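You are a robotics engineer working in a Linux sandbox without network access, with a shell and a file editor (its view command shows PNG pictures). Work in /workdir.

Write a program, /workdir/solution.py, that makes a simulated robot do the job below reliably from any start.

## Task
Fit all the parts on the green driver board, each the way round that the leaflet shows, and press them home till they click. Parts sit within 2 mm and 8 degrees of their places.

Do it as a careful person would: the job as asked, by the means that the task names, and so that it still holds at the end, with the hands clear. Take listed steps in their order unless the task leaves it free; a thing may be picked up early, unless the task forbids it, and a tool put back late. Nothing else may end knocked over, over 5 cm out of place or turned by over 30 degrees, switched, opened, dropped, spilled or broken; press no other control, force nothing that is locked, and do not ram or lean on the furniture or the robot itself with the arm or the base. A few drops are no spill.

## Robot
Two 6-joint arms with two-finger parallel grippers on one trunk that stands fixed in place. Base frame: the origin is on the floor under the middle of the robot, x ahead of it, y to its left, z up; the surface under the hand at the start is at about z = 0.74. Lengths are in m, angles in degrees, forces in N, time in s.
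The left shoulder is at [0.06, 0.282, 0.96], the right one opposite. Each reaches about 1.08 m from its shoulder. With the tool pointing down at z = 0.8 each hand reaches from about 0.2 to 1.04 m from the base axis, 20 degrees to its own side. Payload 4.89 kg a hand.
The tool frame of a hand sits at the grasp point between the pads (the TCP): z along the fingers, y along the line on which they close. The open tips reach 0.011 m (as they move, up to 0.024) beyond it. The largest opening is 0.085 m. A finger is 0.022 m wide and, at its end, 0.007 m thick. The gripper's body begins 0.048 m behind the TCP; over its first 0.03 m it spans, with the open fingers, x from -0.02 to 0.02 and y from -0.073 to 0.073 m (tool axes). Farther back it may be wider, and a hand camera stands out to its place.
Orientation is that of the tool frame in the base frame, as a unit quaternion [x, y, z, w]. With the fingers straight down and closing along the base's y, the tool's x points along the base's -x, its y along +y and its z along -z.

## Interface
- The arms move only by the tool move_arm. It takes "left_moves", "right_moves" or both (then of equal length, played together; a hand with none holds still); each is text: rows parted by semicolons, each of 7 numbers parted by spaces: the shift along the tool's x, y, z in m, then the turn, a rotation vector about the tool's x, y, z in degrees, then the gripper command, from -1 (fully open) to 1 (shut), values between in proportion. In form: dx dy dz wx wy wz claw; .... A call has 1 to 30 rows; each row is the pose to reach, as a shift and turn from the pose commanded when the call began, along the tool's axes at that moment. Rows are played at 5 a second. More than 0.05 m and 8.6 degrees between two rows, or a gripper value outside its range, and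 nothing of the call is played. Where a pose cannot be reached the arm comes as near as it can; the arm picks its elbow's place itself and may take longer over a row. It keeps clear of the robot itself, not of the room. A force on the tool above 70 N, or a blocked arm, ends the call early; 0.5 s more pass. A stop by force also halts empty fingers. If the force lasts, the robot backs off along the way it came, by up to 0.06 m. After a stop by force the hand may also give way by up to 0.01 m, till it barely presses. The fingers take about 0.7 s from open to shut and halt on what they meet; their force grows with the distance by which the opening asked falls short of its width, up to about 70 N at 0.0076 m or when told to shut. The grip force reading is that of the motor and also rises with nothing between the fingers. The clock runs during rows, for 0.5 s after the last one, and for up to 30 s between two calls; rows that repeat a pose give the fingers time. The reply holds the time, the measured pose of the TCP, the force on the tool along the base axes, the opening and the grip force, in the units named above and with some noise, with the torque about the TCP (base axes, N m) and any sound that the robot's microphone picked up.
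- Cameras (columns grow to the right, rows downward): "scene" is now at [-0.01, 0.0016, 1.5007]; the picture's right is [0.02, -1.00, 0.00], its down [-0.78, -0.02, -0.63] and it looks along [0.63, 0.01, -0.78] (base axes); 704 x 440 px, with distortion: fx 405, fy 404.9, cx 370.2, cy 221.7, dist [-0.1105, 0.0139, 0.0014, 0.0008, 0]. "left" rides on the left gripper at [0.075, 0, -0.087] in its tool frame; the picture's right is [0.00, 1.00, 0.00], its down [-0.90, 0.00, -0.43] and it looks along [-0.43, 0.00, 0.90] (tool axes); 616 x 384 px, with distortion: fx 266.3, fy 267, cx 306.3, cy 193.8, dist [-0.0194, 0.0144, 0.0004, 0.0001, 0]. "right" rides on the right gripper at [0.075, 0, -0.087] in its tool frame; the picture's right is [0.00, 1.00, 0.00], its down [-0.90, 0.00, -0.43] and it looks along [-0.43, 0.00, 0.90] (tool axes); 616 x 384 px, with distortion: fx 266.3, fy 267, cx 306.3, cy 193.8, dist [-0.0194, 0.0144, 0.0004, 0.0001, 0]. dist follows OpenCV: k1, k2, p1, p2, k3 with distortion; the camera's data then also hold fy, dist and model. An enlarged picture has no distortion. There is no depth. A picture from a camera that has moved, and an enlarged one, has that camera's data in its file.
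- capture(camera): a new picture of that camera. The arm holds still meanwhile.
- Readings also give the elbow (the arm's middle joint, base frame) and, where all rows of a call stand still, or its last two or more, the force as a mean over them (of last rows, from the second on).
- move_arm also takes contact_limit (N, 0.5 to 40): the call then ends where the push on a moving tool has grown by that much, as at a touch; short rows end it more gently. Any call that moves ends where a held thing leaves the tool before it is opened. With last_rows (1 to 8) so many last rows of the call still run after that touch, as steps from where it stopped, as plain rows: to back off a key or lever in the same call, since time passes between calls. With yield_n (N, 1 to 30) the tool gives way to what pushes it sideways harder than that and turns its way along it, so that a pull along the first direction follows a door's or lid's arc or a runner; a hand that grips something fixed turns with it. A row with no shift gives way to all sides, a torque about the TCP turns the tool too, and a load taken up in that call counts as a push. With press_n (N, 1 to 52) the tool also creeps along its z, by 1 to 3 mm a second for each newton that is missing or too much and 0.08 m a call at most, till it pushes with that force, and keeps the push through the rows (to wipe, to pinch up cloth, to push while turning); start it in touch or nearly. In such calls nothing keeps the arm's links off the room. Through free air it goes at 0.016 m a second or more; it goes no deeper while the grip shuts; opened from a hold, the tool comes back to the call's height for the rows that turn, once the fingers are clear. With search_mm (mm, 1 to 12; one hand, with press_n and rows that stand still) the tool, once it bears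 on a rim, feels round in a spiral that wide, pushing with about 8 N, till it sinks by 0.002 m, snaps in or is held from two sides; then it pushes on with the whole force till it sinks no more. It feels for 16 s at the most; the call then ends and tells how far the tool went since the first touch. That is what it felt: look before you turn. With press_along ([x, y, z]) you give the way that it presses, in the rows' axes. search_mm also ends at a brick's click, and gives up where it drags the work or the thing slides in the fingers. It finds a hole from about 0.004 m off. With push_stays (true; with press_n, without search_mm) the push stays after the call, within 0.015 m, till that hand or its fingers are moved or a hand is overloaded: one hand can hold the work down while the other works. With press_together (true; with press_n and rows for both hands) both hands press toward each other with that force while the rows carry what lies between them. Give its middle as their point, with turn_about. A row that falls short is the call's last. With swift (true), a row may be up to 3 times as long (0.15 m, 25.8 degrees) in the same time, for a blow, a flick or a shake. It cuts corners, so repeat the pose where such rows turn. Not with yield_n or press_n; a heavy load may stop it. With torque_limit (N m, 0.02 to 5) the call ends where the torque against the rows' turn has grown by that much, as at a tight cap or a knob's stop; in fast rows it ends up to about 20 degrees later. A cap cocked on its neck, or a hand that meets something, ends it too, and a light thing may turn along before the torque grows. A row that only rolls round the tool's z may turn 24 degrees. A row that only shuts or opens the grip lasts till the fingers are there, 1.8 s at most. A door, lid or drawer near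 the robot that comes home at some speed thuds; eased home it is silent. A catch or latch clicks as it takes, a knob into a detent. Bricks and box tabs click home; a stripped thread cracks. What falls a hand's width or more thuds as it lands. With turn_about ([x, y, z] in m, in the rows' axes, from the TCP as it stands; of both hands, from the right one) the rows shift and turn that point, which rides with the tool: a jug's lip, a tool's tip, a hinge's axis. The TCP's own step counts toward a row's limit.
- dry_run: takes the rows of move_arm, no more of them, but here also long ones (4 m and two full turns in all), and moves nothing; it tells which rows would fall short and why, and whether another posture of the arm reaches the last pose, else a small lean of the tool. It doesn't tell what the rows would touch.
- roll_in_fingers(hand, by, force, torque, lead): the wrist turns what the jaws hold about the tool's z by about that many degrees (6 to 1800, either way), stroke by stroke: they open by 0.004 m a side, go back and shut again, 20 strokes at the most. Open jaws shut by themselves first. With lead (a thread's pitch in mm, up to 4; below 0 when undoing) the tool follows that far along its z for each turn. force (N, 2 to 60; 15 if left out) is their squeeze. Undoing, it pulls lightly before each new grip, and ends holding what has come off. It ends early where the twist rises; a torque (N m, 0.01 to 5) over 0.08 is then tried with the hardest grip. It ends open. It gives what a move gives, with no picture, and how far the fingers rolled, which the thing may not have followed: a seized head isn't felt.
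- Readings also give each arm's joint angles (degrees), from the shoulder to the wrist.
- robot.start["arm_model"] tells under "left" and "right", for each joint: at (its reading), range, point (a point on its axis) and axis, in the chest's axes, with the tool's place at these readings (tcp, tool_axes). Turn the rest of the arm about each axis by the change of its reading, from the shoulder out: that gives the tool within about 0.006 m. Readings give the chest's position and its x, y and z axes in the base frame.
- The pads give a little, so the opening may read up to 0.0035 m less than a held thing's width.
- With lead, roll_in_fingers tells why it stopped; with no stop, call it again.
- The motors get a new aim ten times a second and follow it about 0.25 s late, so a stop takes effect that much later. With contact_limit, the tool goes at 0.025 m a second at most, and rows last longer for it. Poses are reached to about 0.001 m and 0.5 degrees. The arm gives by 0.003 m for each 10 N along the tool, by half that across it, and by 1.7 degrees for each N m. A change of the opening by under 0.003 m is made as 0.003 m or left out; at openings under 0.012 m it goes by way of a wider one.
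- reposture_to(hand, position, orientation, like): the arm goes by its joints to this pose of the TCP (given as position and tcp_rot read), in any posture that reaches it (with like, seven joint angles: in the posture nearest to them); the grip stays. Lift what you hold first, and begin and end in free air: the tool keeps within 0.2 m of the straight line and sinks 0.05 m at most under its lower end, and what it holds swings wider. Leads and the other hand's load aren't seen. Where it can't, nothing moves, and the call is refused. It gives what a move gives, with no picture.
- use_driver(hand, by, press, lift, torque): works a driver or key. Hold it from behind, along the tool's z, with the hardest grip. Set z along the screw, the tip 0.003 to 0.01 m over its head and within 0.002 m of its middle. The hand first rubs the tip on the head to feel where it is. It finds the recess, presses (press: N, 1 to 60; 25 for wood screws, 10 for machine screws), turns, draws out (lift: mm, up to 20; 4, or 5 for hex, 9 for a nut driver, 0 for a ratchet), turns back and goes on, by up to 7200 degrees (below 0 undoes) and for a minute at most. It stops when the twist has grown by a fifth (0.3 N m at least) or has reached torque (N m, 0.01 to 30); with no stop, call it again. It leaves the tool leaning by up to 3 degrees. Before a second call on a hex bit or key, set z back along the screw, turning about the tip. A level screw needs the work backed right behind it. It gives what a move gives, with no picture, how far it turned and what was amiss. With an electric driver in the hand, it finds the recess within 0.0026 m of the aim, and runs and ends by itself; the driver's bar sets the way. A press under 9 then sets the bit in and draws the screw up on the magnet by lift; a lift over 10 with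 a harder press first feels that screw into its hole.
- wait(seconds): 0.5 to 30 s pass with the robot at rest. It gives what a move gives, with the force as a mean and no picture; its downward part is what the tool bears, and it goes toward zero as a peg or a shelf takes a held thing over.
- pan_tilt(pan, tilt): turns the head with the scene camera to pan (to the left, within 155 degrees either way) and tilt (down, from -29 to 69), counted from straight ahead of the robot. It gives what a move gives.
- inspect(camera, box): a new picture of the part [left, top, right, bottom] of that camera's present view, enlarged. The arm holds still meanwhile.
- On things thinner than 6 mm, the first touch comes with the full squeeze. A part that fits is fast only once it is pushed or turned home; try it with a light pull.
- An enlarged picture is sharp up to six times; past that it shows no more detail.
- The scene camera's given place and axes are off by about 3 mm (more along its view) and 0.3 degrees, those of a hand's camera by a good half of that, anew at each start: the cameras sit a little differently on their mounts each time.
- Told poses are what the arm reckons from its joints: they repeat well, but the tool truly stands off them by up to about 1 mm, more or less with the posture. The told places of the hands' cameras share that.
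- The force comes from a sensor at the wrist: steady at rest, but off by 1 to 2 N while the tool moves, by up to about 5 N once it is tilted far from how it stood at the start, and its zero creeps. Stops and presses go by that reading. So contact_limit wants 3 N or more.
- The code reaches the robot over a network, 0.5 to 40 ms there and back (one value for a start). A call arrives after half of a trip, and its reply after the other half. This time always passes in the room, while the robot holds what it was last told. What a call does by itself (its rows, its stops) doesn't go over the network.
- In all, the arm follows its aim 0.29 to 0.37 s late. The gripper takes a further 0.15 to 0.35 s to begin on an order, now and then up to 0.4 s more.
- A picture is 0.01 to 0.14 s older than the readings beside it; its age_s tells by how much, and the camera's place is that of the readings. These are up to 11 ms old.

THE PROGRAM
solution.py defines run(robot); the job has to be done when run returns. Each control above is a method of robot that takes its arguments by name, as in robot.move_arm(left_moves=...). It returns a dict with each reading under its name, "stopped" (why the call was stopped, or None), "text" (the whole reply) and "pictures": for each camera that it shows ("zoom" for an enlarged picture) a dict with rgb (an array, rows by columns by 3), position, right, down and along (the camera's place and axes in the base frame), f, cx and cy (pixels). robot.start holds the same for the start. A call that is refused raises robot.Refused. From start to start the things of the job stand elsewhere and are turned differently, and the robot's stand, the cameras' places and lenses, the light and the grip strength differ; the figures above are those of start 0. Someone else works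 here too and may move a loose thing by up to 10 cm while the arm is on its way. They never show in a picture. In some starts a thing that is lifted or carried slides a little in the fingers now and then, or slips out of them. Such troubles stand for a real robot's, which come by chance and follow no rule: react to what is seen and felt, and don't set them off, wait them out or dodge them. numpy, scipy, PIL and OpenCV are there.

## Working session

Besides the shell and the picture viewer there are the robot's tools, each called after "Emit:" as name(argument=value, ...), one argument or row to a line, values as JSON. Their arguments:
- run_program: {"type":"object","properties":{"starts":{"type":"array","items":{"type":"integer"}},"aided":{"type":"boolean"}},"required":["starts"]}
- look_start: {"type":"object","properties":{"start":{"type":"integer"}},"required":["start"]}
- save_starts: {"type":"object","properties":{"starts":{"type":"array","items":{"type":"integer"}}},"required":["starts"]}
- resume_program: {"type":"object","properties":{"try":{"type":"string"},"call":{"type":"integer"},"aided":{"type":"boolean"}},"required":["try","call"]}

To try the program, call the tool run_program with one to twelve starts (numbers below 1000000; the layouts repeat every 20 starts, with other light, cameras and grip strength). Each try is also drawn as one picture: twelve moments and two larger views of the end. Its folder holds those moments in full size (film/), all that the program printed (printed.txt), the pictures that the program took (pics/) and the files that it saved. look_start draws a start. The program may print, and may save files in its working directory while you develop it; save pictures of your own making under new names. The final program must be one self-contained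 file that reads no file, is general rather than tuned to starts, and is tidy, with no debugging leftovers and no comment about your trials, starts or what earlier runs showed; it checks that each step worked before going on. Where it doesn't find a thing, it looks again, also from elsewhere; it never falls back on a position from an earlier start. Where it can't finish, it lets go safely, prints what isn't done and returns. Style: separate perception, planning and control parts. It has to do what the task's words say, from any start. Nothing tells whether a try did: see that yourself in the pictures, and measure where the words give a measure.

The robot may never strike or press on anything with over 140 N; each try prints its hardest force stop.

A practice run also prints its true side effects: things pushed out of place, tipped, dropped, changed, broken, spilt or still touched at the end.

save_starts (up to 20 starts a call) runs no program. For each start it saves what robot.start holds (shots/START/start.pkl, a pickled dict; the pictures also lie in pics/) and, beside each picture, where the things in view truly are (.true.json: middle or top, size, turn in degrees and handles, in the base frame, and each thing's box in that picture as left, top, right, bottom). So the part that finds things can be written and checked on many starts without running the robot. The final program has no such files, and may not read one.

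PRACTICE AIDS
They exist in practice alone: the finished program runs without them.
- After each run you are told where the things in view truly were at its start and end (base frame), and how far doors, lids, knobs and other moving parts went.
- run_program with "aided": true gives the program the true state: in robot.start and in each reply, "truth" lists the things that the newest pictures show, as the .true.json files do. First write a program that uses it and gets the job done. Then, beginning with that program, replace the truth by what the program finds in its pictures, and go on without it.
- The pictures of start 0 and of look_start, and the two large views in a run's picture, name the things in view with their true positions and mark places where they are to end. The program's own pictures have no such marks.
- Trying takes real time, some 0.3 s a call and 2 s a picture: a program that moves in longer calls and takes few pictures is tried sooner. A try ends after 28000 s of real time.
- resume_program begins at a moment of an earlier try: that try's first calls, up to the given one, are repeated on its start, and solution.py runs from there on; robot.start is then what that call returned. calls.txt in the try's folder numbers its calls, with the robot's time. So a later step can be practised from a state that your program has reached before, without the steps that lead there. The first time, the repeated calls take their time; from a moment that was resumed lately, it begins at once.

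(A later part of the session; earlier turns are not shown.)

```bash
cd /workdir && cat src/e_scene.py; cat dev/t34.py dev/t36.py dev/t42.py dev/ins.py dev/dbg.py
```

```text
# ======================================================================================
# Perception: the camera, the board and the parts
# ======================================================================================

GOOD_FIT = 0.3


@dataclass(eq=False)
class Thing:
    """A loose thing.  Its kind is known once it has been looked at closely, its pose till it is disturbed."""
    colour: int
    outline: np.ndarray
    kind: Kind = None
    pose: np.ndarray = None

    def become(self, kind, pose):
        self.colour, self.outline, self.kind, self.pose = kind.colour, apply(pose, kind.shape.points), kind, pose
        return self

    @classmethod
    def part(cls, kind, pose):
        return cls(None, None).become(kind, pose)

    @property
    def posed(self):
        return self.pose is not None

    @property
    def middle(self):
        if self.posed:
            return apply(self.pose, self.kind.shape.middle)
        return (self.outline.min(0) + self.outline.max(0)) / 2

    @property
    def length(self):
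        return np.linalg.norm(self.outline[:, None, :2] - self.outline[None, :, :2], axis=2).max()

    def distance(self, other):
        return np.linalg.norm((self.middle - other.middle)[:2])


def edge_support(shape, pose, views, tolerance):
    """The share of a shape's outline that has an edge within about that many mm."""
    shares = []
    for view in views:
        centre = apply(pose, shape.middle)
        layer = view.at_grain(0.2, centre)
        edges = find_edges(shape, pose, layer, 4, fine=True)
        if edges is not None:
            misses = edges.offsets * layer.grain(centre) / tolerance
            shares.append(np.exp(-misses ** 2) * ramp(edges.strengths, 0.03, 0.15))
    return float(np.hstack(shares).mean()) if shares else 0.0


def find_camera_fix(views, tool):
    """From pictures of the open fingers: (how well they fit, the camera's true pose in its told one)."""
    pads, camera = Shape(pad_solids(85.1)), views[0].camera
    fits = []
    for start in itertools.product((-1.5, 1.5), (-1.5, 1.5), (-3, 0, 3)):
        pose = fit_pose(pads, tool @ shift(start), views, ((0.7, 6, 3), (0.35, 5, 2), (0.12, 5, 3)),
                        (3, 3, 3, 0.1, 0.1, 0.1), pivot=camera[:3, 3])
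        fits.append((edge_support(pads, pose, views, 0.25), pose))
    support, pose = max(fits, key=lambda fit: fit[0])
    return support, inverse(camera) @ tool @ inverse(pose) @ camera


def calibrate(fix, tool, finger_views, board, board_views):
    """From a first fix and pictures of the fingers and of the board from all round: (camera's fix, board's pose)."""
    bodies = [(Shape(pad_solids(85.1)), tool, finger_views, (1.5, 0.05, 0.4, 0.02, 0.02, 0.02)),
              (board_shape([]), board, board_views, (10, 10, 0.03, 0.02, 0.02, 3))]
    fix, (_, board) = fit_camera(bodies, fix, ((0.8, 7, 4), (0.4, 5, 3), (0.25, 4, 4)))
    return fix, board


def white_balance(view, board):
    """Gains that give the mat its usual colour in this picture."""
    points = apply(board, [(x, y, MAT_TOP) for x in range(-300, 300, 6) for y in range(-150, 150, 6)
                           if abs(x) > 135 or abs(y) > 95])
    pixels = view.project(points)
    pixels = pixels[view.shows(pixels)]
    if len(pixels) < 50:
        return np.ones(3, np.float32)
    grey = np.median(sample(view.rgb, pixels[None])[0], axis=0) + 1e-3
    return np.float32(grey[1] * np.array([0.94, 1, 1.02]) / grey)


def find_board(views, fitted=()):
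    """The board's pose from wide pictures, or None."""
    shape = board_shape(fitted)
    guesses = []
    for view in views:
        green = cv2.morphologyEx(np.uint8((view.maps[GREEN] > 0.5) & view.seen), cv2.MORPH_CLOSE, np.ones((5, 5)))
        count, _, stats, centres = cv2.connectedComponentsWithStats(cv2.erode(green, np.ones((7, 7))))
        guesses += [(stats[i, cv2.CC_STAT_AREA], view, centres[i]) for i in range(1, count)]
    attitudes = [turn(Z, heading) for heading in range(0, 360, 6)]
    for _, view, pixel in sorted(guesses, key=lambda guess: -guess[0])[:3]:
        guess = view.on_level(pixel, TABLE_HEIGHT + shape.middle[2])
        fits = []
        for _, pose in match_attitudes(shape, attitudes, [view], guess, 70, grain=2.5)[:4]:
            pose = fit_pose(shape, pose, views, ((2.5, 6, 5), (1.2, 5, 5)), (20, 20, 2, 0.1, 0.1, 10))
            fits.append((*rate_pose(shape, pose, [view]), pose))
        _, quality, pose = max(fits, key=lambda fit: fit[0])
        if quality > 0.42:
            return pose
    return None


def refine_board(board, fitted, view):
    """The board's pose as a closer picture shows it, and the quality of the fit."""
    shape = board_shape(fitted)
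    centre = view.on_level(view.size / 2, board[2, 3] + SOCKET_TOP)
    pose = fit_pose(shape, board, [view], ((0.7, 6, 3), (0.35, 5, 2), (0.2, 4, 3)), (5, 5, 0.03, 0.02, 0.02, 1),
                    pivot=centre)
    return pose, edge_support(shape, pose, [view], 0.4)


def floor_at(mat, points, margin=1.5):
    """Height of the mat or the table under some points."""
    on_mat = np.all(np.abs(apply(inverse(mat), points)[..., :2]) < MAT.bounds[1, :2] - margin, axis=-1)
    return mat[2, 3] + MAT_TOP * on_mat


def height_over_floor(kind, pose, mat, margin=1.5):
    points = kind.shape.undersides(pose)
    return (points[:, 2] - floor_at(mat, points, margin)).min()


def filled(mask, largest):
    """A mask with its holes up to that area filled."""
    _, labels, stats, _ = cv2.connectedComponentsWithStats(1 - mask, connectivity=4)
    return mask | np.uint8(stats[labels, cv2.CC_STAT_AREA] < largest)


def blobs_of(mask):
    """Each connected region of a mask, with the pixels of its hull."""
    count, labels = cv2.connectedComponents(mask)
    regions = [labels == label for label in range(1, count)]
    return [(region, cv2.convexHull(cv2.findNonZero(np.uint8(region)))[:, 0]) for region in regions]


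# Where loose parts may lie: on and round the mat, and on the table before it.
GROUNDS = (block(PALE, -3, -95, 674, 530, 0, 0), block(PALE, 0, -290, 900, 230, 0, 0))


def find_things(views, mat, board):
    """Blobs of the parts' colours on the table and the mat."""
    found = []
    for view in views:
        grain = view.grain(view.on_level(view.size / 2, mat[2, 3]))
        allowed = view.seen & view.mask([apply(mat, ground.corners) for ground in GROUNDS], 0)
        allowed &= ~view.mask([apply(board, np.vstack([BOARD_SOLIDS[0].corners, BASE_PLATE.corners]))], 2 / grain)
        stands = view.mask([apply(mat, stand.corners) for stand in STANDS], 5 / grain)
        value = view.rgb.max(2)
        surround = cv2.medianBlur(np.uint8(np.clip(value, 0, 255)), int(32 / grain) * 2 + 1)
        vivid = (view.maps[BLUE:YELLOW + 1].max(0) > 0.5) & (np.ptp(view.rgb, axis=2) > 0.13 * surround) & allowed
        dark = (value < 0.68 * surround) & allowed & ~stands
        mask = cv2.morphologyEx(np.uint8(vivid | dark), cv2.MORPH_CLOSE, round_kernel(4 / grain))
        mask = cv2.morphologyEx(filled(mask, 300 / grain ** 2), cv2.MORPH_OPEN, round_kernel(4 / grain))
        for inside, pixels in blobs_of(mask):
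            areas = {colour: (inside & vivid & (view.maps[colour] > 0.5)).sum() * grain ** 2 for colour in HUES}
            colour = max(areas, key=lambda c: areas[c] * (8 if c == RED else 1))
            if areas[colour] < (6 if colour == RED else 40):
                colour = DARK
            level = 9 + floor_at(mat, view.on_level(pixels.mean(0), mat[2, 3] + 12))
            thing = Thing(colour, np.array([view.on_level(pixel, level) for pixel in pixels]))
            cut = not (view.shows(pixels, 2).all() and view.seen[cv2.dilate(np.uint8(inside), None) > 0].all())
            area = cv2.contourArea(pixels) * grain ** 2
            deep = (inside & (value < 0.55 * surround)).sum() * grain ** 2
            if thing.length < 90 and area > 50 and (colour != DARK or (area > 85 and deep > 20 and thing.length < 40)):
                found.append((cut, view.ray(pixels.mean(0))[2], thing))
    things = []
    for cut, _, thing in sorted(found, key=lambda entry: entry[:2]):
        if all(thing.distance(other) > (24 if cut else 15) for other in things):
            things.append(thing)
    return things


def find_strays(view, board, colour):
    """Patches of a colour on and next to the board where it has none of its own, the largest first."""
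    level = board[2, 3] + SOCKET_TOP
    grain = view.grain(view.on_level(view.size / 2, level))
    mask = (view.maps[colour] > 0.5) & ~view.expected[colour] & view.seen
    mask &= view.mask([apply(board, solid.corners) for solid in (BOARD_SOLIDS[0], BASE_PLATE)], 12 / grain)
    mask = cv2.morphologyEx(np.uint8(mask), cv2.MORPH_OPEN, round_kernel((1 if colour == RED else 2) / grain))
    patches = [((inside & (mask > 0)).sum() * grain ** 2, pixels)
               for inside, pixels in blobs_of(cv2.morphologyEx(mask, cv2.MORPH_CLOSE, round_kernel(9 / grain)))]
    things = [Thing(colour, np.array([view.on_level(pixel, level) for pixel in pixels]))
              for area, pixels in sorted(patches, key=lambda patch: -patch[0]) if area > (8 if colour == RED else 35)]
    return [thing for thing in things if thing.length < 60]


def attitudes_of(kind, leaning):
    """Ways in which a part may lie, flat or else leaning on something, each at several headings."""
    if leaning:
        ups = [unit(up) for up in itertools.product((-1, 0, 1), repeat=3) if np.abs(up).sum() == 2]
    else:
        ups = [Z, -Z, *kind.sides, *[up for up in (X, -X, Y, -Y) if all(up @ side < 0.9 for side in kind.sides)]]
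    attitudes = []
    for index, up in enumerate(ups):
        if all(angle_between(apply(same, up), other) > 20 for same in kind.symmetries for other in ups[:index]):
            span = 360 / kind.ways_round if abs(up[2]) == 1 else 360
            attitudes += [turn(Z, heading) @ align(up, Z) for heading in np.arange(0, span, 15)]
    return attitudes


def variants_of(kind, pose):
    """A pose turned over in the ways that leave a part looking much the same."""
    turns = ((Z, 180), (X, 180), (Y, 180), (Z, 90), (Z, -90))
    return [pose @ about(kind.shape.middle, turn(axis, angle)) for axis, angle in turns]


def recognise(kinds, views, guess, mat):
    """Which of the kinds lies near a point, and how: (kind, pose, quality)."""
    fits = []

    def add_fits(kind, start):
        level = fit_pose(kind.shape, start, views, slack=(20, 20, 20, 0.1, 0.1, 40))
        for pose in (level, fit_pose(kind.shape, level, views, NEAR_FIT), fit_pose(kind.shape, start, views)):
            evidence, quality = rate_pose(kind.shape, pose, views)
            sunk = height_over_floor(kind, pose, mat, 5) < -3.5
            fits.append((evidence - 1000 * sunk, 0 if sunk else quality, kind, pose))

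    def best_fit():
        return max(fits, key=lambda fit: fit[0])[1:]

    tried = {kind: [] for kind in kinds}
    for leaning, count in ((False, 3), (False, 6), (True, 5)):
        for kind in kinds:
            enough = len(tried[kind]) + count
            for _, pose in match_attitudes(kind.shape, attitudes_of(kind, leaning), views, guess, 14):
                if len(tried[kind]) < enough and all(np.linalg.norm(turn_between(pose, old)) > 20 for old in tried[kind]):
                    tried[kind].append(pose)
                    add_fits(kind, pose)
        _, kind, best = best_fit()
        for pose in [best] + variants_of(kind, best):
            add_fits(kind, pose)
        if best_fit()[0] > 0.6:
            break
    quality, kind, pose = best_fit()
    if kind is KNOB and abs(pose[2, 2]) < 0.985:  # Any diameter of a knob will do for x: take the level one.
        across = pose[:3, :3].T @ np.cross(Z, pose[:3, 2])
        pose = pose @ turn(Z, np.degrees(np.arctan2(across[1], across[0])))
    return kind, pose, quality


def settled(kind, pose, mat):
    """A pose brought down or up onto the mat or the table if it is near them, and plumb if it is nearly so."""
    middle = apply(pose, kind.shape.middle)
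    plumb = about(middle, align(pose[:3, 2], Z)) @ pose if angle_between(pose[:3, 2], Z) < 3 else pose
    room = height_over_floor(kind, plumb, mat)
    return shift(-room * Z) @ plumb if -4 < room < 2 else pose


def confirm(kind, pose, view):
    """A lying part's pose as one more picture shows it, or None if it is not there or not that way round."""
    def fit(start):
        seen = fit_pose(kind.shape, start, [view], ((0.5, 6, 3), *NEAR_FIT), (3, 3, 0.05, 0.2, 0.2, 4))
        return seen, *rate_pose(kind.shape, seen, [view])

    seen, evidence, quality = fit(pose)
    if kind.ways_round == 1 and pose[2, 2] > 0.9 and fit(pose @ about(kind.shape.middle, turn(Z, 180)))[1] > evidence:
        return None
    moved = np.linalg.norm(apply(seen, kind.shape.middle) - apply(pose, kind.shape.middle))
    return seen if moved < 4.5 and quality > GOOD_FIT else None


def find_in_hand(kind, held, tool, view):
    """A held part's pose in the tool's frame and the quality of the fit.

    The pads fix three of its freedoms; that it has slid in the other three is believed only if it fits better.
    """
    def fit(start, slack, doubt):
        pose = fit_pose(kind.shape, tool @ start, [view], WIDE_FIT, slack, tool)
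        quality = rate_pose(kind.shape, pose, [view])[1]
        return quality - doubt, inverse(tool) @ pose, quality

    free = (2, 0.05, 1, 0.1, 6, 0.2)
    fits = [fit(held, (2, 0.05, 0.05, 0.1, 0.2, 0.2), 0), fit(held, free, 0.05)]
    if max(quality for *_, quality in fits) < 0.4:
        middle = apply(held, kind.shape.middle)
        fits += [fit(shift(x, 0, z) @ about(middle, turn(Y, angle)) @ held, free, 0.1)
                 for x, z in ((-3, 0), (3, 0), (0, 3)) for angle in (-15, 0, 15)]
    return max(fits, key=lambda fit: fit[0])[1:]
from util import *
import pickle,time,sys
st=pickle.load(open('../shots/4/start.pkl','rb')); chains={side:Chain(st,side) for side in ('left','right')}
def sim(board,kind,pose,seat,tag=''):
    out=[]; shun=[]
    for i in range(8):
        t=time.process_time(); m=plan_move(chains,Terrain(board,board,SEATS[:SEATS.index(seat)],[]),kind,pose,seat,shun)
        out.append('NONE' if m is None else '%s w%.0f%s %d/%d c%.1f (%.0f,%.0f) z%.1f %.0fs'%(m.side[0],m.width,'' if m.exact else 'L',lean_of(pose@m.grip),lean_of(m.target@m.grip),m.cost,*apply(inverse(board)@m.target,kind.shape.middle)[:2],m.target[2,2],time.process_time()-t))
        if m is None or m.seats: break
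        if m.width==0: shun.append(m)
        pose=at_rest(kind,m.target)
    print(tag,kind.name,' | '.join(out),'' if m and m.seats else '  <<<<<<<< FAIL',flush=True)
if __name__=='__main__':
    board=shift(660,100,740)@turn(Z,-90)
    for p in ((-305,48,8),(-297,100,8),(-325,20,0)):
        for h in range(0,180,30): sim(board,FUSE,rests(FUSE,unit(FUSE.sides[0]),apply(board,[p]),[h])[0],SEATS[7],str((p,h)))
from t34 import *
rng=np.random.default_rng(int(sys.argv[1]))
if sys.argv[1]=='0':
    board=shift(660,100,740)@turn(Z,-90)
    for p in ((-325,20,0),(-305,48,8)):
        for h in (60,90): sim(board,FUSE,rests(FUSE,unit(FUSE.sides[0]),apply(board,[p]),[h])[0],SEATS[7],str((p,h)))
import io,contextlib
n=0;t0=time.time()
while time.time()-t0<400:
    board=shift(rng.uniform(610,760),rng.uniform(-45,105),740)@turn(Z,-90)
    seat=SEATS[rng.choice([0,1,3,4,5,6,7,8,10,11,12,13])]; k=seat.kind
    ups=[Z]*3*bool(k.spare_lean)+[unit(k.back)]+list(side_ups(k))[:2]; up=ups[rng.integers(len(ups))]
    p=np.array([rng.uniform(-315,315),rng.uniform(-240,140),0]); p[2]=floor_at(board,apply(board,p))-740
    pose=rests(k,up,apply(board,[p]),[rng.uniform(0,360)])[0]
    T=Terrain(board,board,[],[]); c=apply(pose,k.shape.corners)
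    if T.height(c,SNUG).max()>740+p[2]+.1 or T.height(c,TIGHT).min()<740+p[2]-.1: continue
    b=io.StringIO()
    with contextlib.redirect_stdout(b): sim(board,k,pose,seat,'b%d,%d p%d,%d up%s'%(*board[:2,3],*p[:2],up.round(1)))
    n+=1; s=b.getvalue()
    if 'FAIL' in s or s.count('|')>2 or 'w0' in s: print(s[:260].strip(),flush=True)
print(n)
from t34 import *
from t18 import load,K
import glob,resource
def case(f,seat):
    p=pickle.load(open(glob.glob('/workdir/runs/'+f+'*.pkl')[0],'rb')); v=p['views'][0]; k=K[p['kind']]
    return v['board'],v['mat'],k,settled(k,p['pose'],v['mat']),SEATS[seat]
if __name__=='__main__':
    print(resource.getrusage(0).ru_maxrss//1024)
    for f,s in (('018_start57/d035',3),('018_start50/d055',7),('018_start58/d070',7)):
        b,m,k,p,s=case(f,s); sim(b,k,p,s,f); print(resource.getrusage(0).ru_maxrss//1024)
    for k in KINDS: print(k.name,sum(len(g.poses) for g in grips_of(k)),end='; ')
    print(resource.getrusage(0).ru_maxrss//1024)
import sys,re,glob
for d in sorted(glob.glob('/workdir/runs/%03d_start*'%int(sys.argv[1]))):
    if len(sys.argv)>2 and d.split('start')[1] not in sys.argv[2:]: continue
    out=[]; cur=''; last=None; t0=0
    for l in open(d+'/log.txt'):
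        m=re.match(r' *([\d.]+) (.*)',l)
        if not m: continue
        t=float(m[1]); s=m[2]
        vs=[[float(x) for x in v.split(',')] for v in re.findall(r'\[([-\d., e]+)\]',s)]
        if s.startswith('  b '): last=vs; continue
        if s.startswith('  heard'):
            cur+='!' if 'snap' in s else '<%s>'%s[8:]
            if last: cur+='%.0f'%last[1][2]
            last=None; continue
        if last and '!' not in cur[-4:]: cur+='~%.1f'%last[0][2]
        last=None
        if s.startswith('PLAN'): cur+=' '+('None' if 'None' in s else ('S' if "'seat'" in s else 'L' if 'LOOSE' in s else 't'))
        elif s.startswith('  confirm None'): cur+='(moved)'
        elif s.startswith('  STOP'): cur+='(slip)' if 'left the tool' in s else '(70N)' if 'limit' in s else '(spiral)' if 'sank' in s else '(%s)'%s[30:70]
        elif s.startswith('  PUT'): cur+='(put)'
        elif s.startswith('  PUSH'): cur+='(push)'
        elif s.startswith('  press_home'): cur+='(ph%s)'%s[13]
        elif s.startswith('things'): cur+='(sv)'
        elif s.startswith('== FIT'):
            out.append('%s@%d:%s%s'%(s[7:11],t,cur,'' if 'True' in s else ' FAIL')); cur=''
    print(d.split('/')[-1],' | '.join(out),cur)
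import time as _time, pickle as _pickle, functools as _ft
_N=[0]; _JOB=[None]; _T0=_time.time()
_NOW=[0]; _CALLS=[0]
def _t(): return _NOW[0]
_print=print
def print(*a,**k):
    _print(*a,**k) if a and str(a[0]).startswith(('Not done','!!','All the')) else None
    with open('log.txt','a') as f: _print(f'{_t():6.1f}',*a,file=f)
def _pack(v): return dict(rgb=np.clip(v.rgb,0,255).astype(np.uint8),camera=v.camera,f=v.f,centre=v.centre,covers=v.covers,fitted=[SEATS.index(x) for x in _JOB[0].fitted],board=_JOB[0].board,mat=_JOB[0].mat,bd=v.backdrop is not None)
def _save(tag,shape,pose,views,**extra):
    _N[0]+=1; ims=[]
    for v in views:
        im=v.rgb[:,:,::-1]; im=np.clip(255*(im/max(np.percentile(im,99.5),100))**0.8,0,255).astype(np.uint8).copy()
        o=outline_points(shape,pose,v,True) if pose is not None else None
        if o is not None:
            for p in o[1]: cv2.circle(im,(int(p[0]*16),int(p[1]*16)),14,(255,0,255),-1,cv2.LINE_AA,4)
        ims.append(cv2.resize(im,(616,385)))
    name=f'd{_N[0]:03d}_{tag}'.replace(' ','')
    cv2.imwrite(name+'.jpg',np.hstack(ims)); _pickle.dump(dict(views=[_pack(v) for v in views],pose=pose,**extra),open(name+'.pkl','wb')); return name[:4]
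def _r(x,n=1): return np.round(x,n).tolist()
def _diff(a,b,m=np.zeros(3)): return _r(apply(b,m)-apply(a,m),2),_r(a[:3,:3]@turn_between(a,b))
def _wrap(name,after,owner=None):
    old=getattr(owner,name) if owner else globals()[name]
    @_ft.wraps(old)
    def new(*a,**k):
        t=_time.process_time(); r=old(*a,**k); after(r,_time.process_time()-t,*a,**k); return r
    setattr(owner,name,new) if owner else globals().__setitem__(name,new)
_wrap('__init__',lambda r,t,s,robot:_JOB.__setitem__(0,s),Job)
_wrap('find_board',lambda r,t,views,*a:print('board',None if r is None else _r(r[:3,3]),_save('board',board_shape([]),r,views),_r(t)))
_wrap('find_camera_fix',lambda r,t,views,tool:print('fix',_r(r[0],2),_r(r[1][:3,3],2),_save('fix',Shape(pad_solids(85.1)),views[0].camera@inverse(r[1])@inverse(views[0].camera)@tool,views,tool=tool)))
_wrap('gauge',lambda r,t,s,side:print('table',side,_r(r,2)),Job)
_wrap('find_things',lambda r,t,views,board,*a:print('things',len(r),' '.join('PDBRGOY'[x.colour]+'%.0f,%.0f'%tuple(apply(inverse(board),x.middle)[:2]) for x in r),_save('survey',None,None,views,board=board)))
_wrap('recognise',lambda r,t,kinds,views,guess,mat:print('recognise',r[0].name,'q',_r(r[2],2),'at',_r(apply(inverse(_JOB[0].board)@r[1],r[0].shape.middle)),'off',_r(apply(r[1],r[0].shape.middle)-guess),'up',_r(r[1][2,:3],2),_save('rec_'+r[0].name,r[0].shape,r[1],views,guess=guess,kind=r[0].name),_r(t)))
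def _c(r,t,kind,pose,view): print('  confirm',None if r is None else (_diff(pose,r,kind.shape.middle),_r(rate_pose(kind.shape,r,[view])[1],2)),_save('conf_'+kind.name,kind.shape,pose if r is None else r,[view],prior=pose,kind=kind.name))
_wrap('confirm',_c)
_wrap('find_in_hand',lambda r,t,kind,held,tool,view:print('  in hand',_diff(held,r[0],kind.shape.middle),_r(r[1],2),_save('held_'+kind.name,kind.shape,tool@r[0],[view],held=held,tool=tool,kind=kind.name)))
_wrap('refine_board',lambda r,t,board,fitted,view:print('  board',_diff(board,r[0],apply(inverse(board),view.on_level(view.size/2,776))),_r(r[1],2),_save('reg',board_shape(fitted),r[0],[view],prior=board,fitted=[SEATS.index(s) for s in fitted])))
def _p(r,t,chains,terrain,kind,pose,seat,*a):
    print('PLAN',kind.name,seat.label,None if r is None else (r.side,'seat' if r.seats else 'table','w',_r(r.width),'' if r.exact else 'LOOSE','lean',_r(lean_of(pose@r.grip),0),_r(lean_of(r.target@r.grip),0),'cam',_r((pose@r.grip)[2,0],1),'up',_r(r.target[2,:3],2),'to',_r(r.target[:3,3],0),'cost',_r(r.cost,2)),_r(t))
_wrap('plan_move',_p)
def _rd(r,t,s,reply):
    s.reply=reply; s.force=np.array(reply[s.side+'_wrist_force']); _NOW[0]=reply['time_s']
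    if _NOW[0]>2300: raise RuntimeError('time cap')
    if reply.get('heard'): print('  heard',reply['heard'])
_wrap('read',_rd,Arm)
def _pl(r,t,s,poses,**o):
    if r and ('contact_limit' not in o or 'left the tool' in r or 'passed its limit' in r): print('  STOP',s.side,r[:230])
    extra={k:v for k,v in s.reply.items() if not k.startswith(('left','right','chest','head','pict','text','time','stopped','truth','stops so','hardest','heard'))}
    if 'press_n' in o: print('  press',o['press_n'],o.get('search_mm',''),_r(s.pose[:3,3]-_LAST[0][:3,3],2),_r(s.force),_r(s.gap),extra or '')
    elif extra: print('  reply',extra)
_wrap('play',_pl,Arm)
_LAST=[None]
def _lo(r,t,s,pose,*a,**k): _LAST[0]=pose; print('  lower',_r(s.pose[:3,3]-pose[:3,3],2),_r(s.force),'touch' if s.reply['stopped'] else '')
_wrap('lower',_lo,Arm)
_wrap('bear',lambda r,t,s,f,*a:print('  b',_r(s.pose[:3,3]-_LAST[0][:3,3]),_r(s.force,0)),Arm)
_wrap('push',lambda r,t,s,th,m:print('  PUSH'),Job)
_wrap('set_opening',lambda r,t,s,o:print('  opening',_r(o),_r(s.gap),s.reply[s.side+'_gripper_force'],_r(s.force)),Arm)
_wrap('travel',lambda r,t,s,arm,pose,*a,**k:r or print('  travel failed',arm.side,_r(pose[:3,3],0),_diff(pose,arm.pose),arm.reply[arm.side+'_joint angles']),Job)
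_wrap('calibrate',lambda r,t,fix,tool,fv,board,bv:print('calibrate',_r(r[0][:3,3],2),_r(turn_between(np.eye(4),r[0]),2),'board',_r(r[1][:3,3],2),_save('cal',board_shape([]),r[1],[v.corrected(r[0]) for v in bv])))
_wrap('find_strays',lambda r,t,view,board,colour:print('strays',[(*_r(apply(inverse(board),x.middle)[:2],0),round(x.length)) for x in r],_save('strays',None,None,[view],colour=colour)))
_wrap('fit',lambda r,t,s,seat:print('== FIT',seat.kind.name,seat.label,r,'call',_CALLS[0]),Job)
_wrap('press_home',lambda r,t,s,*a:print('  press_home',r),Job)
_wrap('put_down',lambda r,t,s,*a:print('  PUT DOWN'),Job)
class _Robot:
    def __init__(s,r): s._r=r
    def __getattr__(s,n):
        if n in ('move_arm','inspect'): _CALLS[0]+=1
        return getattr(s._r,n)
_run0=run
def run(robot): _run0(_Robot(robot))
```

```bash
cd /workdir && cat src/d_vision.py
```

```text
# ======================================================================================
# Perception: fitting known shapes to pictures
# ======================================================================================

HUES = {BLUE: (196, 240), RED: (-18, 11), GREEN: (105, 162), ORANGE: (14, 35), YELLOW: (38, 64)}


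def colour_maps(rgb):
    """For each colour, how well each pixel matches it (0 to 1)."""
    hue, _, value = cv2.split(cv2.cvtColor(rgb, cv2.COLOR_RGB2HSV))
    saturation = (value - rgb.min(2)) / (value + 8)
    maps = np.zeros((8,) + value.shape, np.float32)
    for colour, (low, high) in HUES.items():
        off = np.abs((hue - (low + high) / 2 + 180) % 360 - 180) - (high - low) / 2
        least = 0.33 if colour in (ORANGE, YELLOW) else 0.22
        maps[colour] = ramp(off, 9, 0) * ramp(saturation, least, least + 0.14)
    plain = 1 - maps.max(0)
    maps[DARK] = plain * ramp(value / np.percentile(value, 65), 0.7, 0.45)
    maps[PALE] = plain - maps[DARK]
    maps[LACQUER] = maps[GREEN]
    return maps


def round_kernel(diameter):
    return cv2.getStructuringElement(cv2.MORPH_ELLIPSE, (int(diameter / 2) * 2 + 1,) * 2)


class Layer:
    """A picture at one resolution, with its pinhole camera.

    Covers are convex sets of points that hide what is behind them; the backdrop is a shape
    that is known to be in the room, with its pose.
    """

    def __init__(self, rgb, camera, f, centre, covers=(), backdrop=None):
        self.rgb, self.camera, self.f, self.centre = rgb, camera, f, np.asarray(centre, float)
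        self.covers, self.backdrop = covers, backdrop
        self.size = np.array(rgb.shape[1::-1])
        self._reduced = {1: self}

    @cached_property
    def maps(self):
        maps = colour_maps(self.rgb)
        lacquer = self.expected[LACQUER] & (maps[GREEN] > 0.5)
        if lacquer.any():  # The board is a bluer green than the plugs.
            hue = cv2.cvtColor(self.rgb, cv2.COLOR_RGB2HSV)[..., 0]
            usual = np.clip(np.median(hue[lacquer]), 146, 160)
            maps[GREEN] *= 1 - self.expected[LACQUER] * ramp(hue, usual - 12, usual - 6)
        return maps

    @cached_property
    def expected(self):
        """For each colour, the pixels where the backdrop shows it anyway."""
        masks = np.zeros((8, *self.size[::-1]), bool)
        if self.backdrop:
            shape, pose = self.backdrop
            canvas, _ = draw(shape, pose, self)
            kernel = round_kernel(3.5 / self.grain(self.on_level(self.size / 2, pose[2, 3])))
            for colour in set(shape.colours) - {PALE}:
                masks[colour] = cv2.dilate(np.uint8((canvas >= 0) & (shape.colours[canvas] == colour)), kernel)
        return masks

    @cached_property
    def seen(self):
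        """The pixels that the hand and what it holds leave free."""
        return ~self.mask(self.covers, 1.5 * self.f / 110 + 1)

    def mask(self, outlines, border):
        """The pixels within a border of any of these convex sets of points."""
        mask = np.zeros(self.size[::-1], np.uint8)
        for points in outlines:
            hull = cv2.convexHull(np.round(self.project(points)).astype(np.int32))
            cv2.fillConvexPoly(mask, hull, 1)
            cv2.polylines(mask, [hull], True, 1, max(1, round(2 * border)))
        return mask > 0

    def reduced(self, factor):
        if factor not in self._reduced:
            width, height = self.size // factor
            rgb = cv2.resize(self.rgb[:height * factor, :width * factor], (width, height), interpolation=cv2.INTER_AREA)
            self._reduced[factor] = Layer(rgb, self.camera, self.f / factor, (self.centre + 0.5) / factor - 0.5,
                                          self.covers, self.backdrop)
        return self._reduced[factor]

    def corrected(self, fix):
        """The same picture, with its camera moved in its own axes."""
        layer = Layer(self.rgb, self.camera @ fix, self.f, self.centre, self.covers)
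        layer.maps, layer.seen = self.maps, self.seen
        return layer

    def at_grain(self, grain, point):
        """The layer whose pixels are about grain mm wide at a point."""
        return self.reduced(max(1, round(grain / self.grain(point))))

    def grain(self, point):
        return np.linalg.norm(point - self.camera[:3, 3]) / self.f

    def project(self, points):
        local = apply(inverse(self.camera), points)
        return local[..., :2] / np.maximum(local[..., 2:], 1) * self.f + self.centre

    def ray(self, pixel):
        return unit(self.camera[:3, :3] @ np.append((pixel - self.centre) / self.f, 1))

    def on_level(self, pixel, height):
        ray = self.ray(pixel)
        return self.camera[:3, 3] + ray * (height - self.camera[2, 3]) / ray[2]

    def shows(self, pixels, border=0):
        return np.all((pixels >= border) & (pixels <= self.size - 1 - border), axis=-1)


def draw(shape, pose, layer, size=None, corner=(0, 0)):
    """Picture of which solid shows where (-1 for none), and each solid's outline as point numbers."""
    pixels = (layer.project(apply(pose, shape.points)) - corner).astype(np.float32)
    eye = apply(inverse(pose), layer.camera[:3, 3])
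    behind = (eye[shape.split_axis] > shape.split_at) == shape.split_below
    width, height = layer.size if size is None else size
    canvas = np.full((height, width), -1, np.int16)
    fixed = np.round(pixels * 16).astype(np.int32)
    low, high = (bound.reduceat(pixels, shape.starts[:-1]) for bound in (np.minimum, np.maximum))
    shown = np.all((high >= 0) & (low < (width, height)), axis=1)
    overlap = np.all((low[:, None] < high[None]) & (low[None] < high[:, None]), axis=2)
    behind &= overlap & shown
    np.fill_diagonal(behind, False)
    outlines = {}
    scale = 1 / layer.grain(apply(pose, shape.middle))
    while shown.any():
        covered = behind[shown].sum(0)
        for index in np.flatnonzero(shown & (covered == covered[shown].min())):
            first, last = shape.starts[index:index + 2]
            outline = first + cv2.convexHull(pixels[first:last], returnPoints=False)[:, 0]
            cv2.fillConvexPoly(canvas, fixed[outline], int(index), shift=4)
            border = round(2 * shape.roundings[index] * scale - 1)
            if border > 1:
                cv2.polylines(canvas, [fixed[outline]], True, int(index), border, shift=4)
            outlines[index] = outline
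            shown[index] = False
    return canvas, outlines


def sample(image, pixels):
    pixels = pixels.astype(np.float32)
    return cv2.remap(image, pixels[..., 0], pixels[..., 1], cv2.INTER_LINEAR, borderMode=cv2.BORDER_REPLICATE)


@dataclass
class Edges:
    """Points on a shape's visible outlines, and how far along its normal the picture shows each."""
    points: np.ndarray
    normals: np.ndarray
    offsets: np.ndarray
    strengths: np.ndarray
    solids: np.ndarray


def outline_points(shape, pose, layer, fine):
    """Visible outline points: places, pixels, outward normals, their solids and the colours outside."""
    canvas, outlines = draw(shape, pose, layer)
    sides = [(a, b, index) for index, outline in outlines.items() if fine or not shape.slender[index]
             for a, b in zip(outline, np.roll(outline, -1))]
    if not sides:
        return None
    first, second, solids = np.array(sides).T
    corners = apply(pose, shape.points)
    corner_pixels = layer.project(corners)
    along = corner_pixels[second] - corner_pixels[first]
    lengths = np.linalg.norm(along, axis=1)
    counts = np.round(lengths / np.where(shape.slender[solids], 20, 5 if fine else 2.5) + 0.2).astype(int)
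    side = np.repeat(np.arange(len(counts)), counts)
    share = ((np.arange(len(side)) - np.repeat(np.cumsum(counts) - counts, counts) + 0.5) / counts[side])[:, None]
    points = corners[first[side]] * (1 - share) + corners[second[side]] * share
    normals = along[side][:, ::-1] * (1, -1) / lengths[side, None]
    solids = solids[side]
    depths = apply(inverse(layer.camera), points)[:, 2]
    pixels = layer.project(points) + normals * (shape.roundings[solids] * layer.f / depths)[:, None]
    inner, outer = (tuple(np.clip(np.round(pixels + step * normals), 0, layer.size - 1).astype(int).T[::-1])
                    for step in (-1.5, 2))
    inside, outside = canvas[inner], canvas[outer]
    beyond = np.where(outside < 0, -1, shape.colours[outside])
    keep = layer.shows(pixels, 3) & layer.seen[outer] & (inside == solids) & (beyond != shape.colours[solids])
    return (points[keep], pixels[keep], normals[keep], solids[keep], beyond[keep]) if keep.any() else None


def find_edges(shape, pose, layer, reach, fine):
    """Look along each outline normal, up to reach pixels, for the edge that the shape predicts there."""
    found = outline_points(shape, pose, layer, fine)
    if found is None:
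        return None
    points, pixels, normals, solids, beyond = found
    width = 2
    steps = np.arange(-reach - width, reach + width) + 0.5
    lines = pixels[:, None] + steps[None, :, None] * normals[:, None]

    def two_sides(profile):
        sums = np.cumsum(np.insert(profile, 0, 0, axis=1), axis=1) / width
        means = sums[:, width:] - sums[:, :-width]
        return means[:, :-width], means[:, width:]

    inner, outer = two_sides(sample(layer.rgb, lines))
    contrast = np.linalg.norm(inner - outer, axis=2) / ((inner + outer).mean(2) + 20)
    own, other = np.zeros((2,) + lines.shape[:2], np.float32)
    for colour in np.unique(np.append(shape.colours[solids], beyond[beyond >= 0])):
        profile = sample(layer.maps[colour], lines)
        own[shape.colours[solids] == colour] = profile[shape.colours[solids] == colour]
        other[beyond == colour] = profile[beyond == colour]
    (own_in, own_out), (other_in, other_out) = two_sides(own), two_sides(other)
    fitting = 0.15 + 0.35 * own_in + 0.5 * np.clip(own_in - own_out + other_out - other_in, -1, 1)
    response = np.tanh(2 * contrast) * np.maximum(fitting, 0)
    places = np.arange(-reach, reach + 1)
    best = np.clip((response * np.exp(-0.7 * (places / reach) ** 2)).argmax(1), 1, 2 * reach - 1)
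    rows = np.arange(len(best))
    before, peak, after = (contrast[rows, best + i] for i in (-1, 0, 1))
    fraction = np.clip(0.5 * (after - before) / np.maximum(2 * peak - before - after, 1e-6), -1, 1)
    return Edges(points, normals, places[best] + fraction, response[rows, best], solids)


def edge_slopes(edges, layer, pivot):
    """How each edge's offset (mm) answers to a shift and to a turn (radians) of the shape about a pivot."""
    local = apply(inverse(layer.camera), edges.points)
    lean = -(edges.normals * local[:, :2]).sum(1) / local[:, 2]
    slopes = np.column_stack([edges.normals, lean]) @ layer.camera[:3, :3].T
    return np.hstack([slopes, np.cross(edges.points - pivot, slopes)]), edges.offsets * local[:, 2] / layer.f


WIDE_FIT = ((0.7, 7, 4), (0.35, 5, 3), (0.12, 5, 3))
NEAR_FIT = ((0.35, 7, 3), (0.12, 5, 3))


def stiffness_of(slack, axes=np.eye(4)):
    """How a pose resists a step, given how far it may be off along and about some axes."""
    give = np.kron(np.eye(2), axes[:3, :3]) / (np.array(slack) * ([1] * 3 + [np.pi / 180] * 3))
    return give @ give.T


def robust_step(rows, stiffness, moved, grain, reach):
    """The step that takes up the edges' offsets, with little heed to those that disagree."""
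    slopes, offsets, weights = (np.concatenate(column) for column in zip(*rows))
    step = np.zeros(len(moved))
    for spread in grain * np.array([reach, reach / 2, 2, 1.5]):
        trust = weights / (1 + ((offsets - slopes @ step) / spread) ** 2) / (6 * grain) ** 2
        step = np.linalg.solve(slopes.T @ (slopes * trust[:, None]) + stiffness,
                               slopes.T @ (offsets * trust) - stiffness @ moved)
    return step


def motion(step, pivot=(0, 0, 0)):
    return shift(step[:3]) @ about(pivot, turn(step[3:], np.degrees(np.linalg.norm(step[3:]))))


def fit_pose(shape, pose, views, stages=WIDE_FIT, slack=(20, 20, 20, 40, 40, 40), axes=np.eye(4), pivot=None):
    """Move a pose till the shape's outlines lie on the pictures' edges.

    Stages are (pixel size in mm, reach in pixels, rounds).
    """
    local_pivot = shape.middle if pivot is None else apply(inverse(pose), pivot)
    stiffness, moved = stiffness_of(slack, axes), np.zeros(6)
    for grain, reach, rounds in stages:
        for _ in range(rounds):
            centre, rows = apply(pose, local_pivot), []
            for view in views:
                layer = view.at_grain(grain, apply(pose, shape.middle))
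                edges = find_edges(shape, pose, layer, reach, fine=grain < 0.3)
                if edges is not None:
                    rows.append((*edge_slopes(edges, layer, centre), edges.strengths))
            if not rows:
                return pose
            step = robust_step(rows, stiffness, moved, grain, reach)
            moved += step
            pose = motion(step, centre) @ pose
    return pose


def fit_camera(bodies, fix, stages):
    """Fit bodies, each (shape, pose, views, slack), along with the camera's true pose in its told one."""
    poses = [pose for _, pose, _, _ in bodies]
    stiffness = block_diag(*[stiffness_of(slack) for *_, slack in bodies], stiffness_of((3, 3, 4, 0.25, 0.25, 0.25)))
    moved = np.zeros(len(stiffness))
    for grain, reach, rounds in stages:
        for _ in range(rounds):
            rows = []
            for index, (shape, _, views, _) in enumerate(bodies):
                centre = apply(poses[index], shape.middle)
                for view in views:
                    layer = view.at_grain(grain, centre).corrected(fix)
                    edges = find_edges(shape, poses[index], layer, reach, fine=False)
                    if edges is not None:
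                        slopes = np.zeros((len(edges.points), len(bodies) + 1, 6))
                        slopes[:, index], offsets = edge_slopes(edges, layer, centre)
                        slopes[:, -1] = -edge_slopes(edges, layer, layer.camera[:3, 3])[0] @ np.kron(
                            np.eye(2), layer.camera[:3, :3])
                        rows.append((slopes.reshape(len(slopes), -1), offsets, edges.strengths))
            step = robust_step(rows, stiffness, moved, grain, reach)
            moved += step
            *steps, camera_step = step.reshape(-1, 6)
            poses = [motion(part, apply(pose, body[0].middle)) @ pose for part, pose, body in zip(steps, poses, bodies)]
            fix = fix @ motion(camera_step)
    return fix, poses


def colour_gain(layer, colour):
    """What a pixel adds to a fit if the shape puts this colour there."""
    if colour == PALE:
        return (1.1 * layer.maps[PALE] - 1) * layer.seen
    return (2 * layer.maps[colour] - 1) * (0.6 if colour == DARK else 1) * (layer.seen & ~layer.expected[colour])


def rate_pose(shape, pose, views):
    """How well the pictures bear a pose out: (evidence to rank poses by, quality from 0 to 1)."""
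    centre = apply(pose, shape.middle)
    evidence, quality = 0.0, []
    for view in views:
        layer = view.at_grain(0.2, centre)
        grain = layer.grain(centre)
        canvas, _ = draw(shape, pose, layer)
        edges = find_edges(shape, pose, layer, 4, fine=True)
        if edges is None:
            return -np.inf, 0.0
        colours = np.where((canvas < 0) | ~layer.seen, -1, shape.colours[canvas])
        support = np.exp(-(edges.offsets * grain / max(0.3, 1.3 * grain)) ** 2) * ramp(edges.strengths, 0.03, 0.15)
        evidence += grain ** 2 * sum(colour_gain(layer, c)[colours == c].sum() for c in np.unique(shape.colours))
        evidence += 5 * grain * (support - 0.4).sum()
        match = sum(layer.maps[c][colours == c].sum() for c in np.unique(shape.colours)) / (colours >= 0).sum()
        quality.append(support.mean() * ramp(match, 0.2, 0.6))
    return evidence / len(views), float(np.mean(quality))


def meeting_point(origins, rays):
    """The point nearest to some rays, and its distance from them."""
    flats = [np.eye(3) - np.outer(ray, ray) for ray in rays]
    point = np.linalg.solve(sum(flats), sum(flat @ origin for flat, origin in zip(flats, origins)))
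    return point, max(np.linalg.norm(flat @ (point - origin)) for flat, origin in zip(flats, origins))


def match_attitudes(shape, attitudes, views, guess, reach, grain=0.65):
    """Slide the shape's picture, in each attitude, to where it fits best: [(score, pose)], best first."""
    colours = np.unique(shape.colours)
    windows = []
    for view in views:
        layer = view.at_grain(grain, guess)
        half, play = (int(np.ceil(length / layer.grain(guess))) for length in (shape.radius + 1, reach))
        pixel = layer.project(guess)
        corner = np.round(pixel).astype(int) - half
        move = np.float32([[1, 0, play - corner[0]], [0, 1, play - corner[1]]])
        gains = cv2.warpAffine(np.dstack([colour_gain(layer, c) for c in colours]), move, (2 * (half + play) + 1,) * 2)
        windows.append((layer, pixel, corner, half, play, gains))
    matches = []
    for attitude in attitudes:
        pose = shift(guess) @ attitude @ shift(-shape.middle)
        score, rays = 0.0, []
        for layer, pixel, corner, half, play, gains in windows:
            canvas, _ = draw(shape, pose, layer, (2 * half + 1,) * 2, corner)
            stencil = (np.where(canvas < 0, -1, shape.colours[canvas])[..., None] == colours).astype(np.float32)
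            _, best, _, place = cv2.minMaxLoc(cv2.matchTemplate(gains, stencil, cv2.TM_CCORR))
            score += best * layer.grain(guess) ** 2 / len(views)
            rays.append(layer.ray(pixel + np.array(place) - play))
        if len(views) > 1:
            middle, miss = meeting_point([view.camera[:3, 3] for view in views], rays)
        else:
            middle, miss = views[0].on_level(views[0].project(views[0].camera[:3, 3] + 100 * rays[0]), guess[2]), 0
        matches.append((score - 8 * miss, shift(middle - guess) @ pose))
    return sorted(matches, key=lambda match: -match[0])
```

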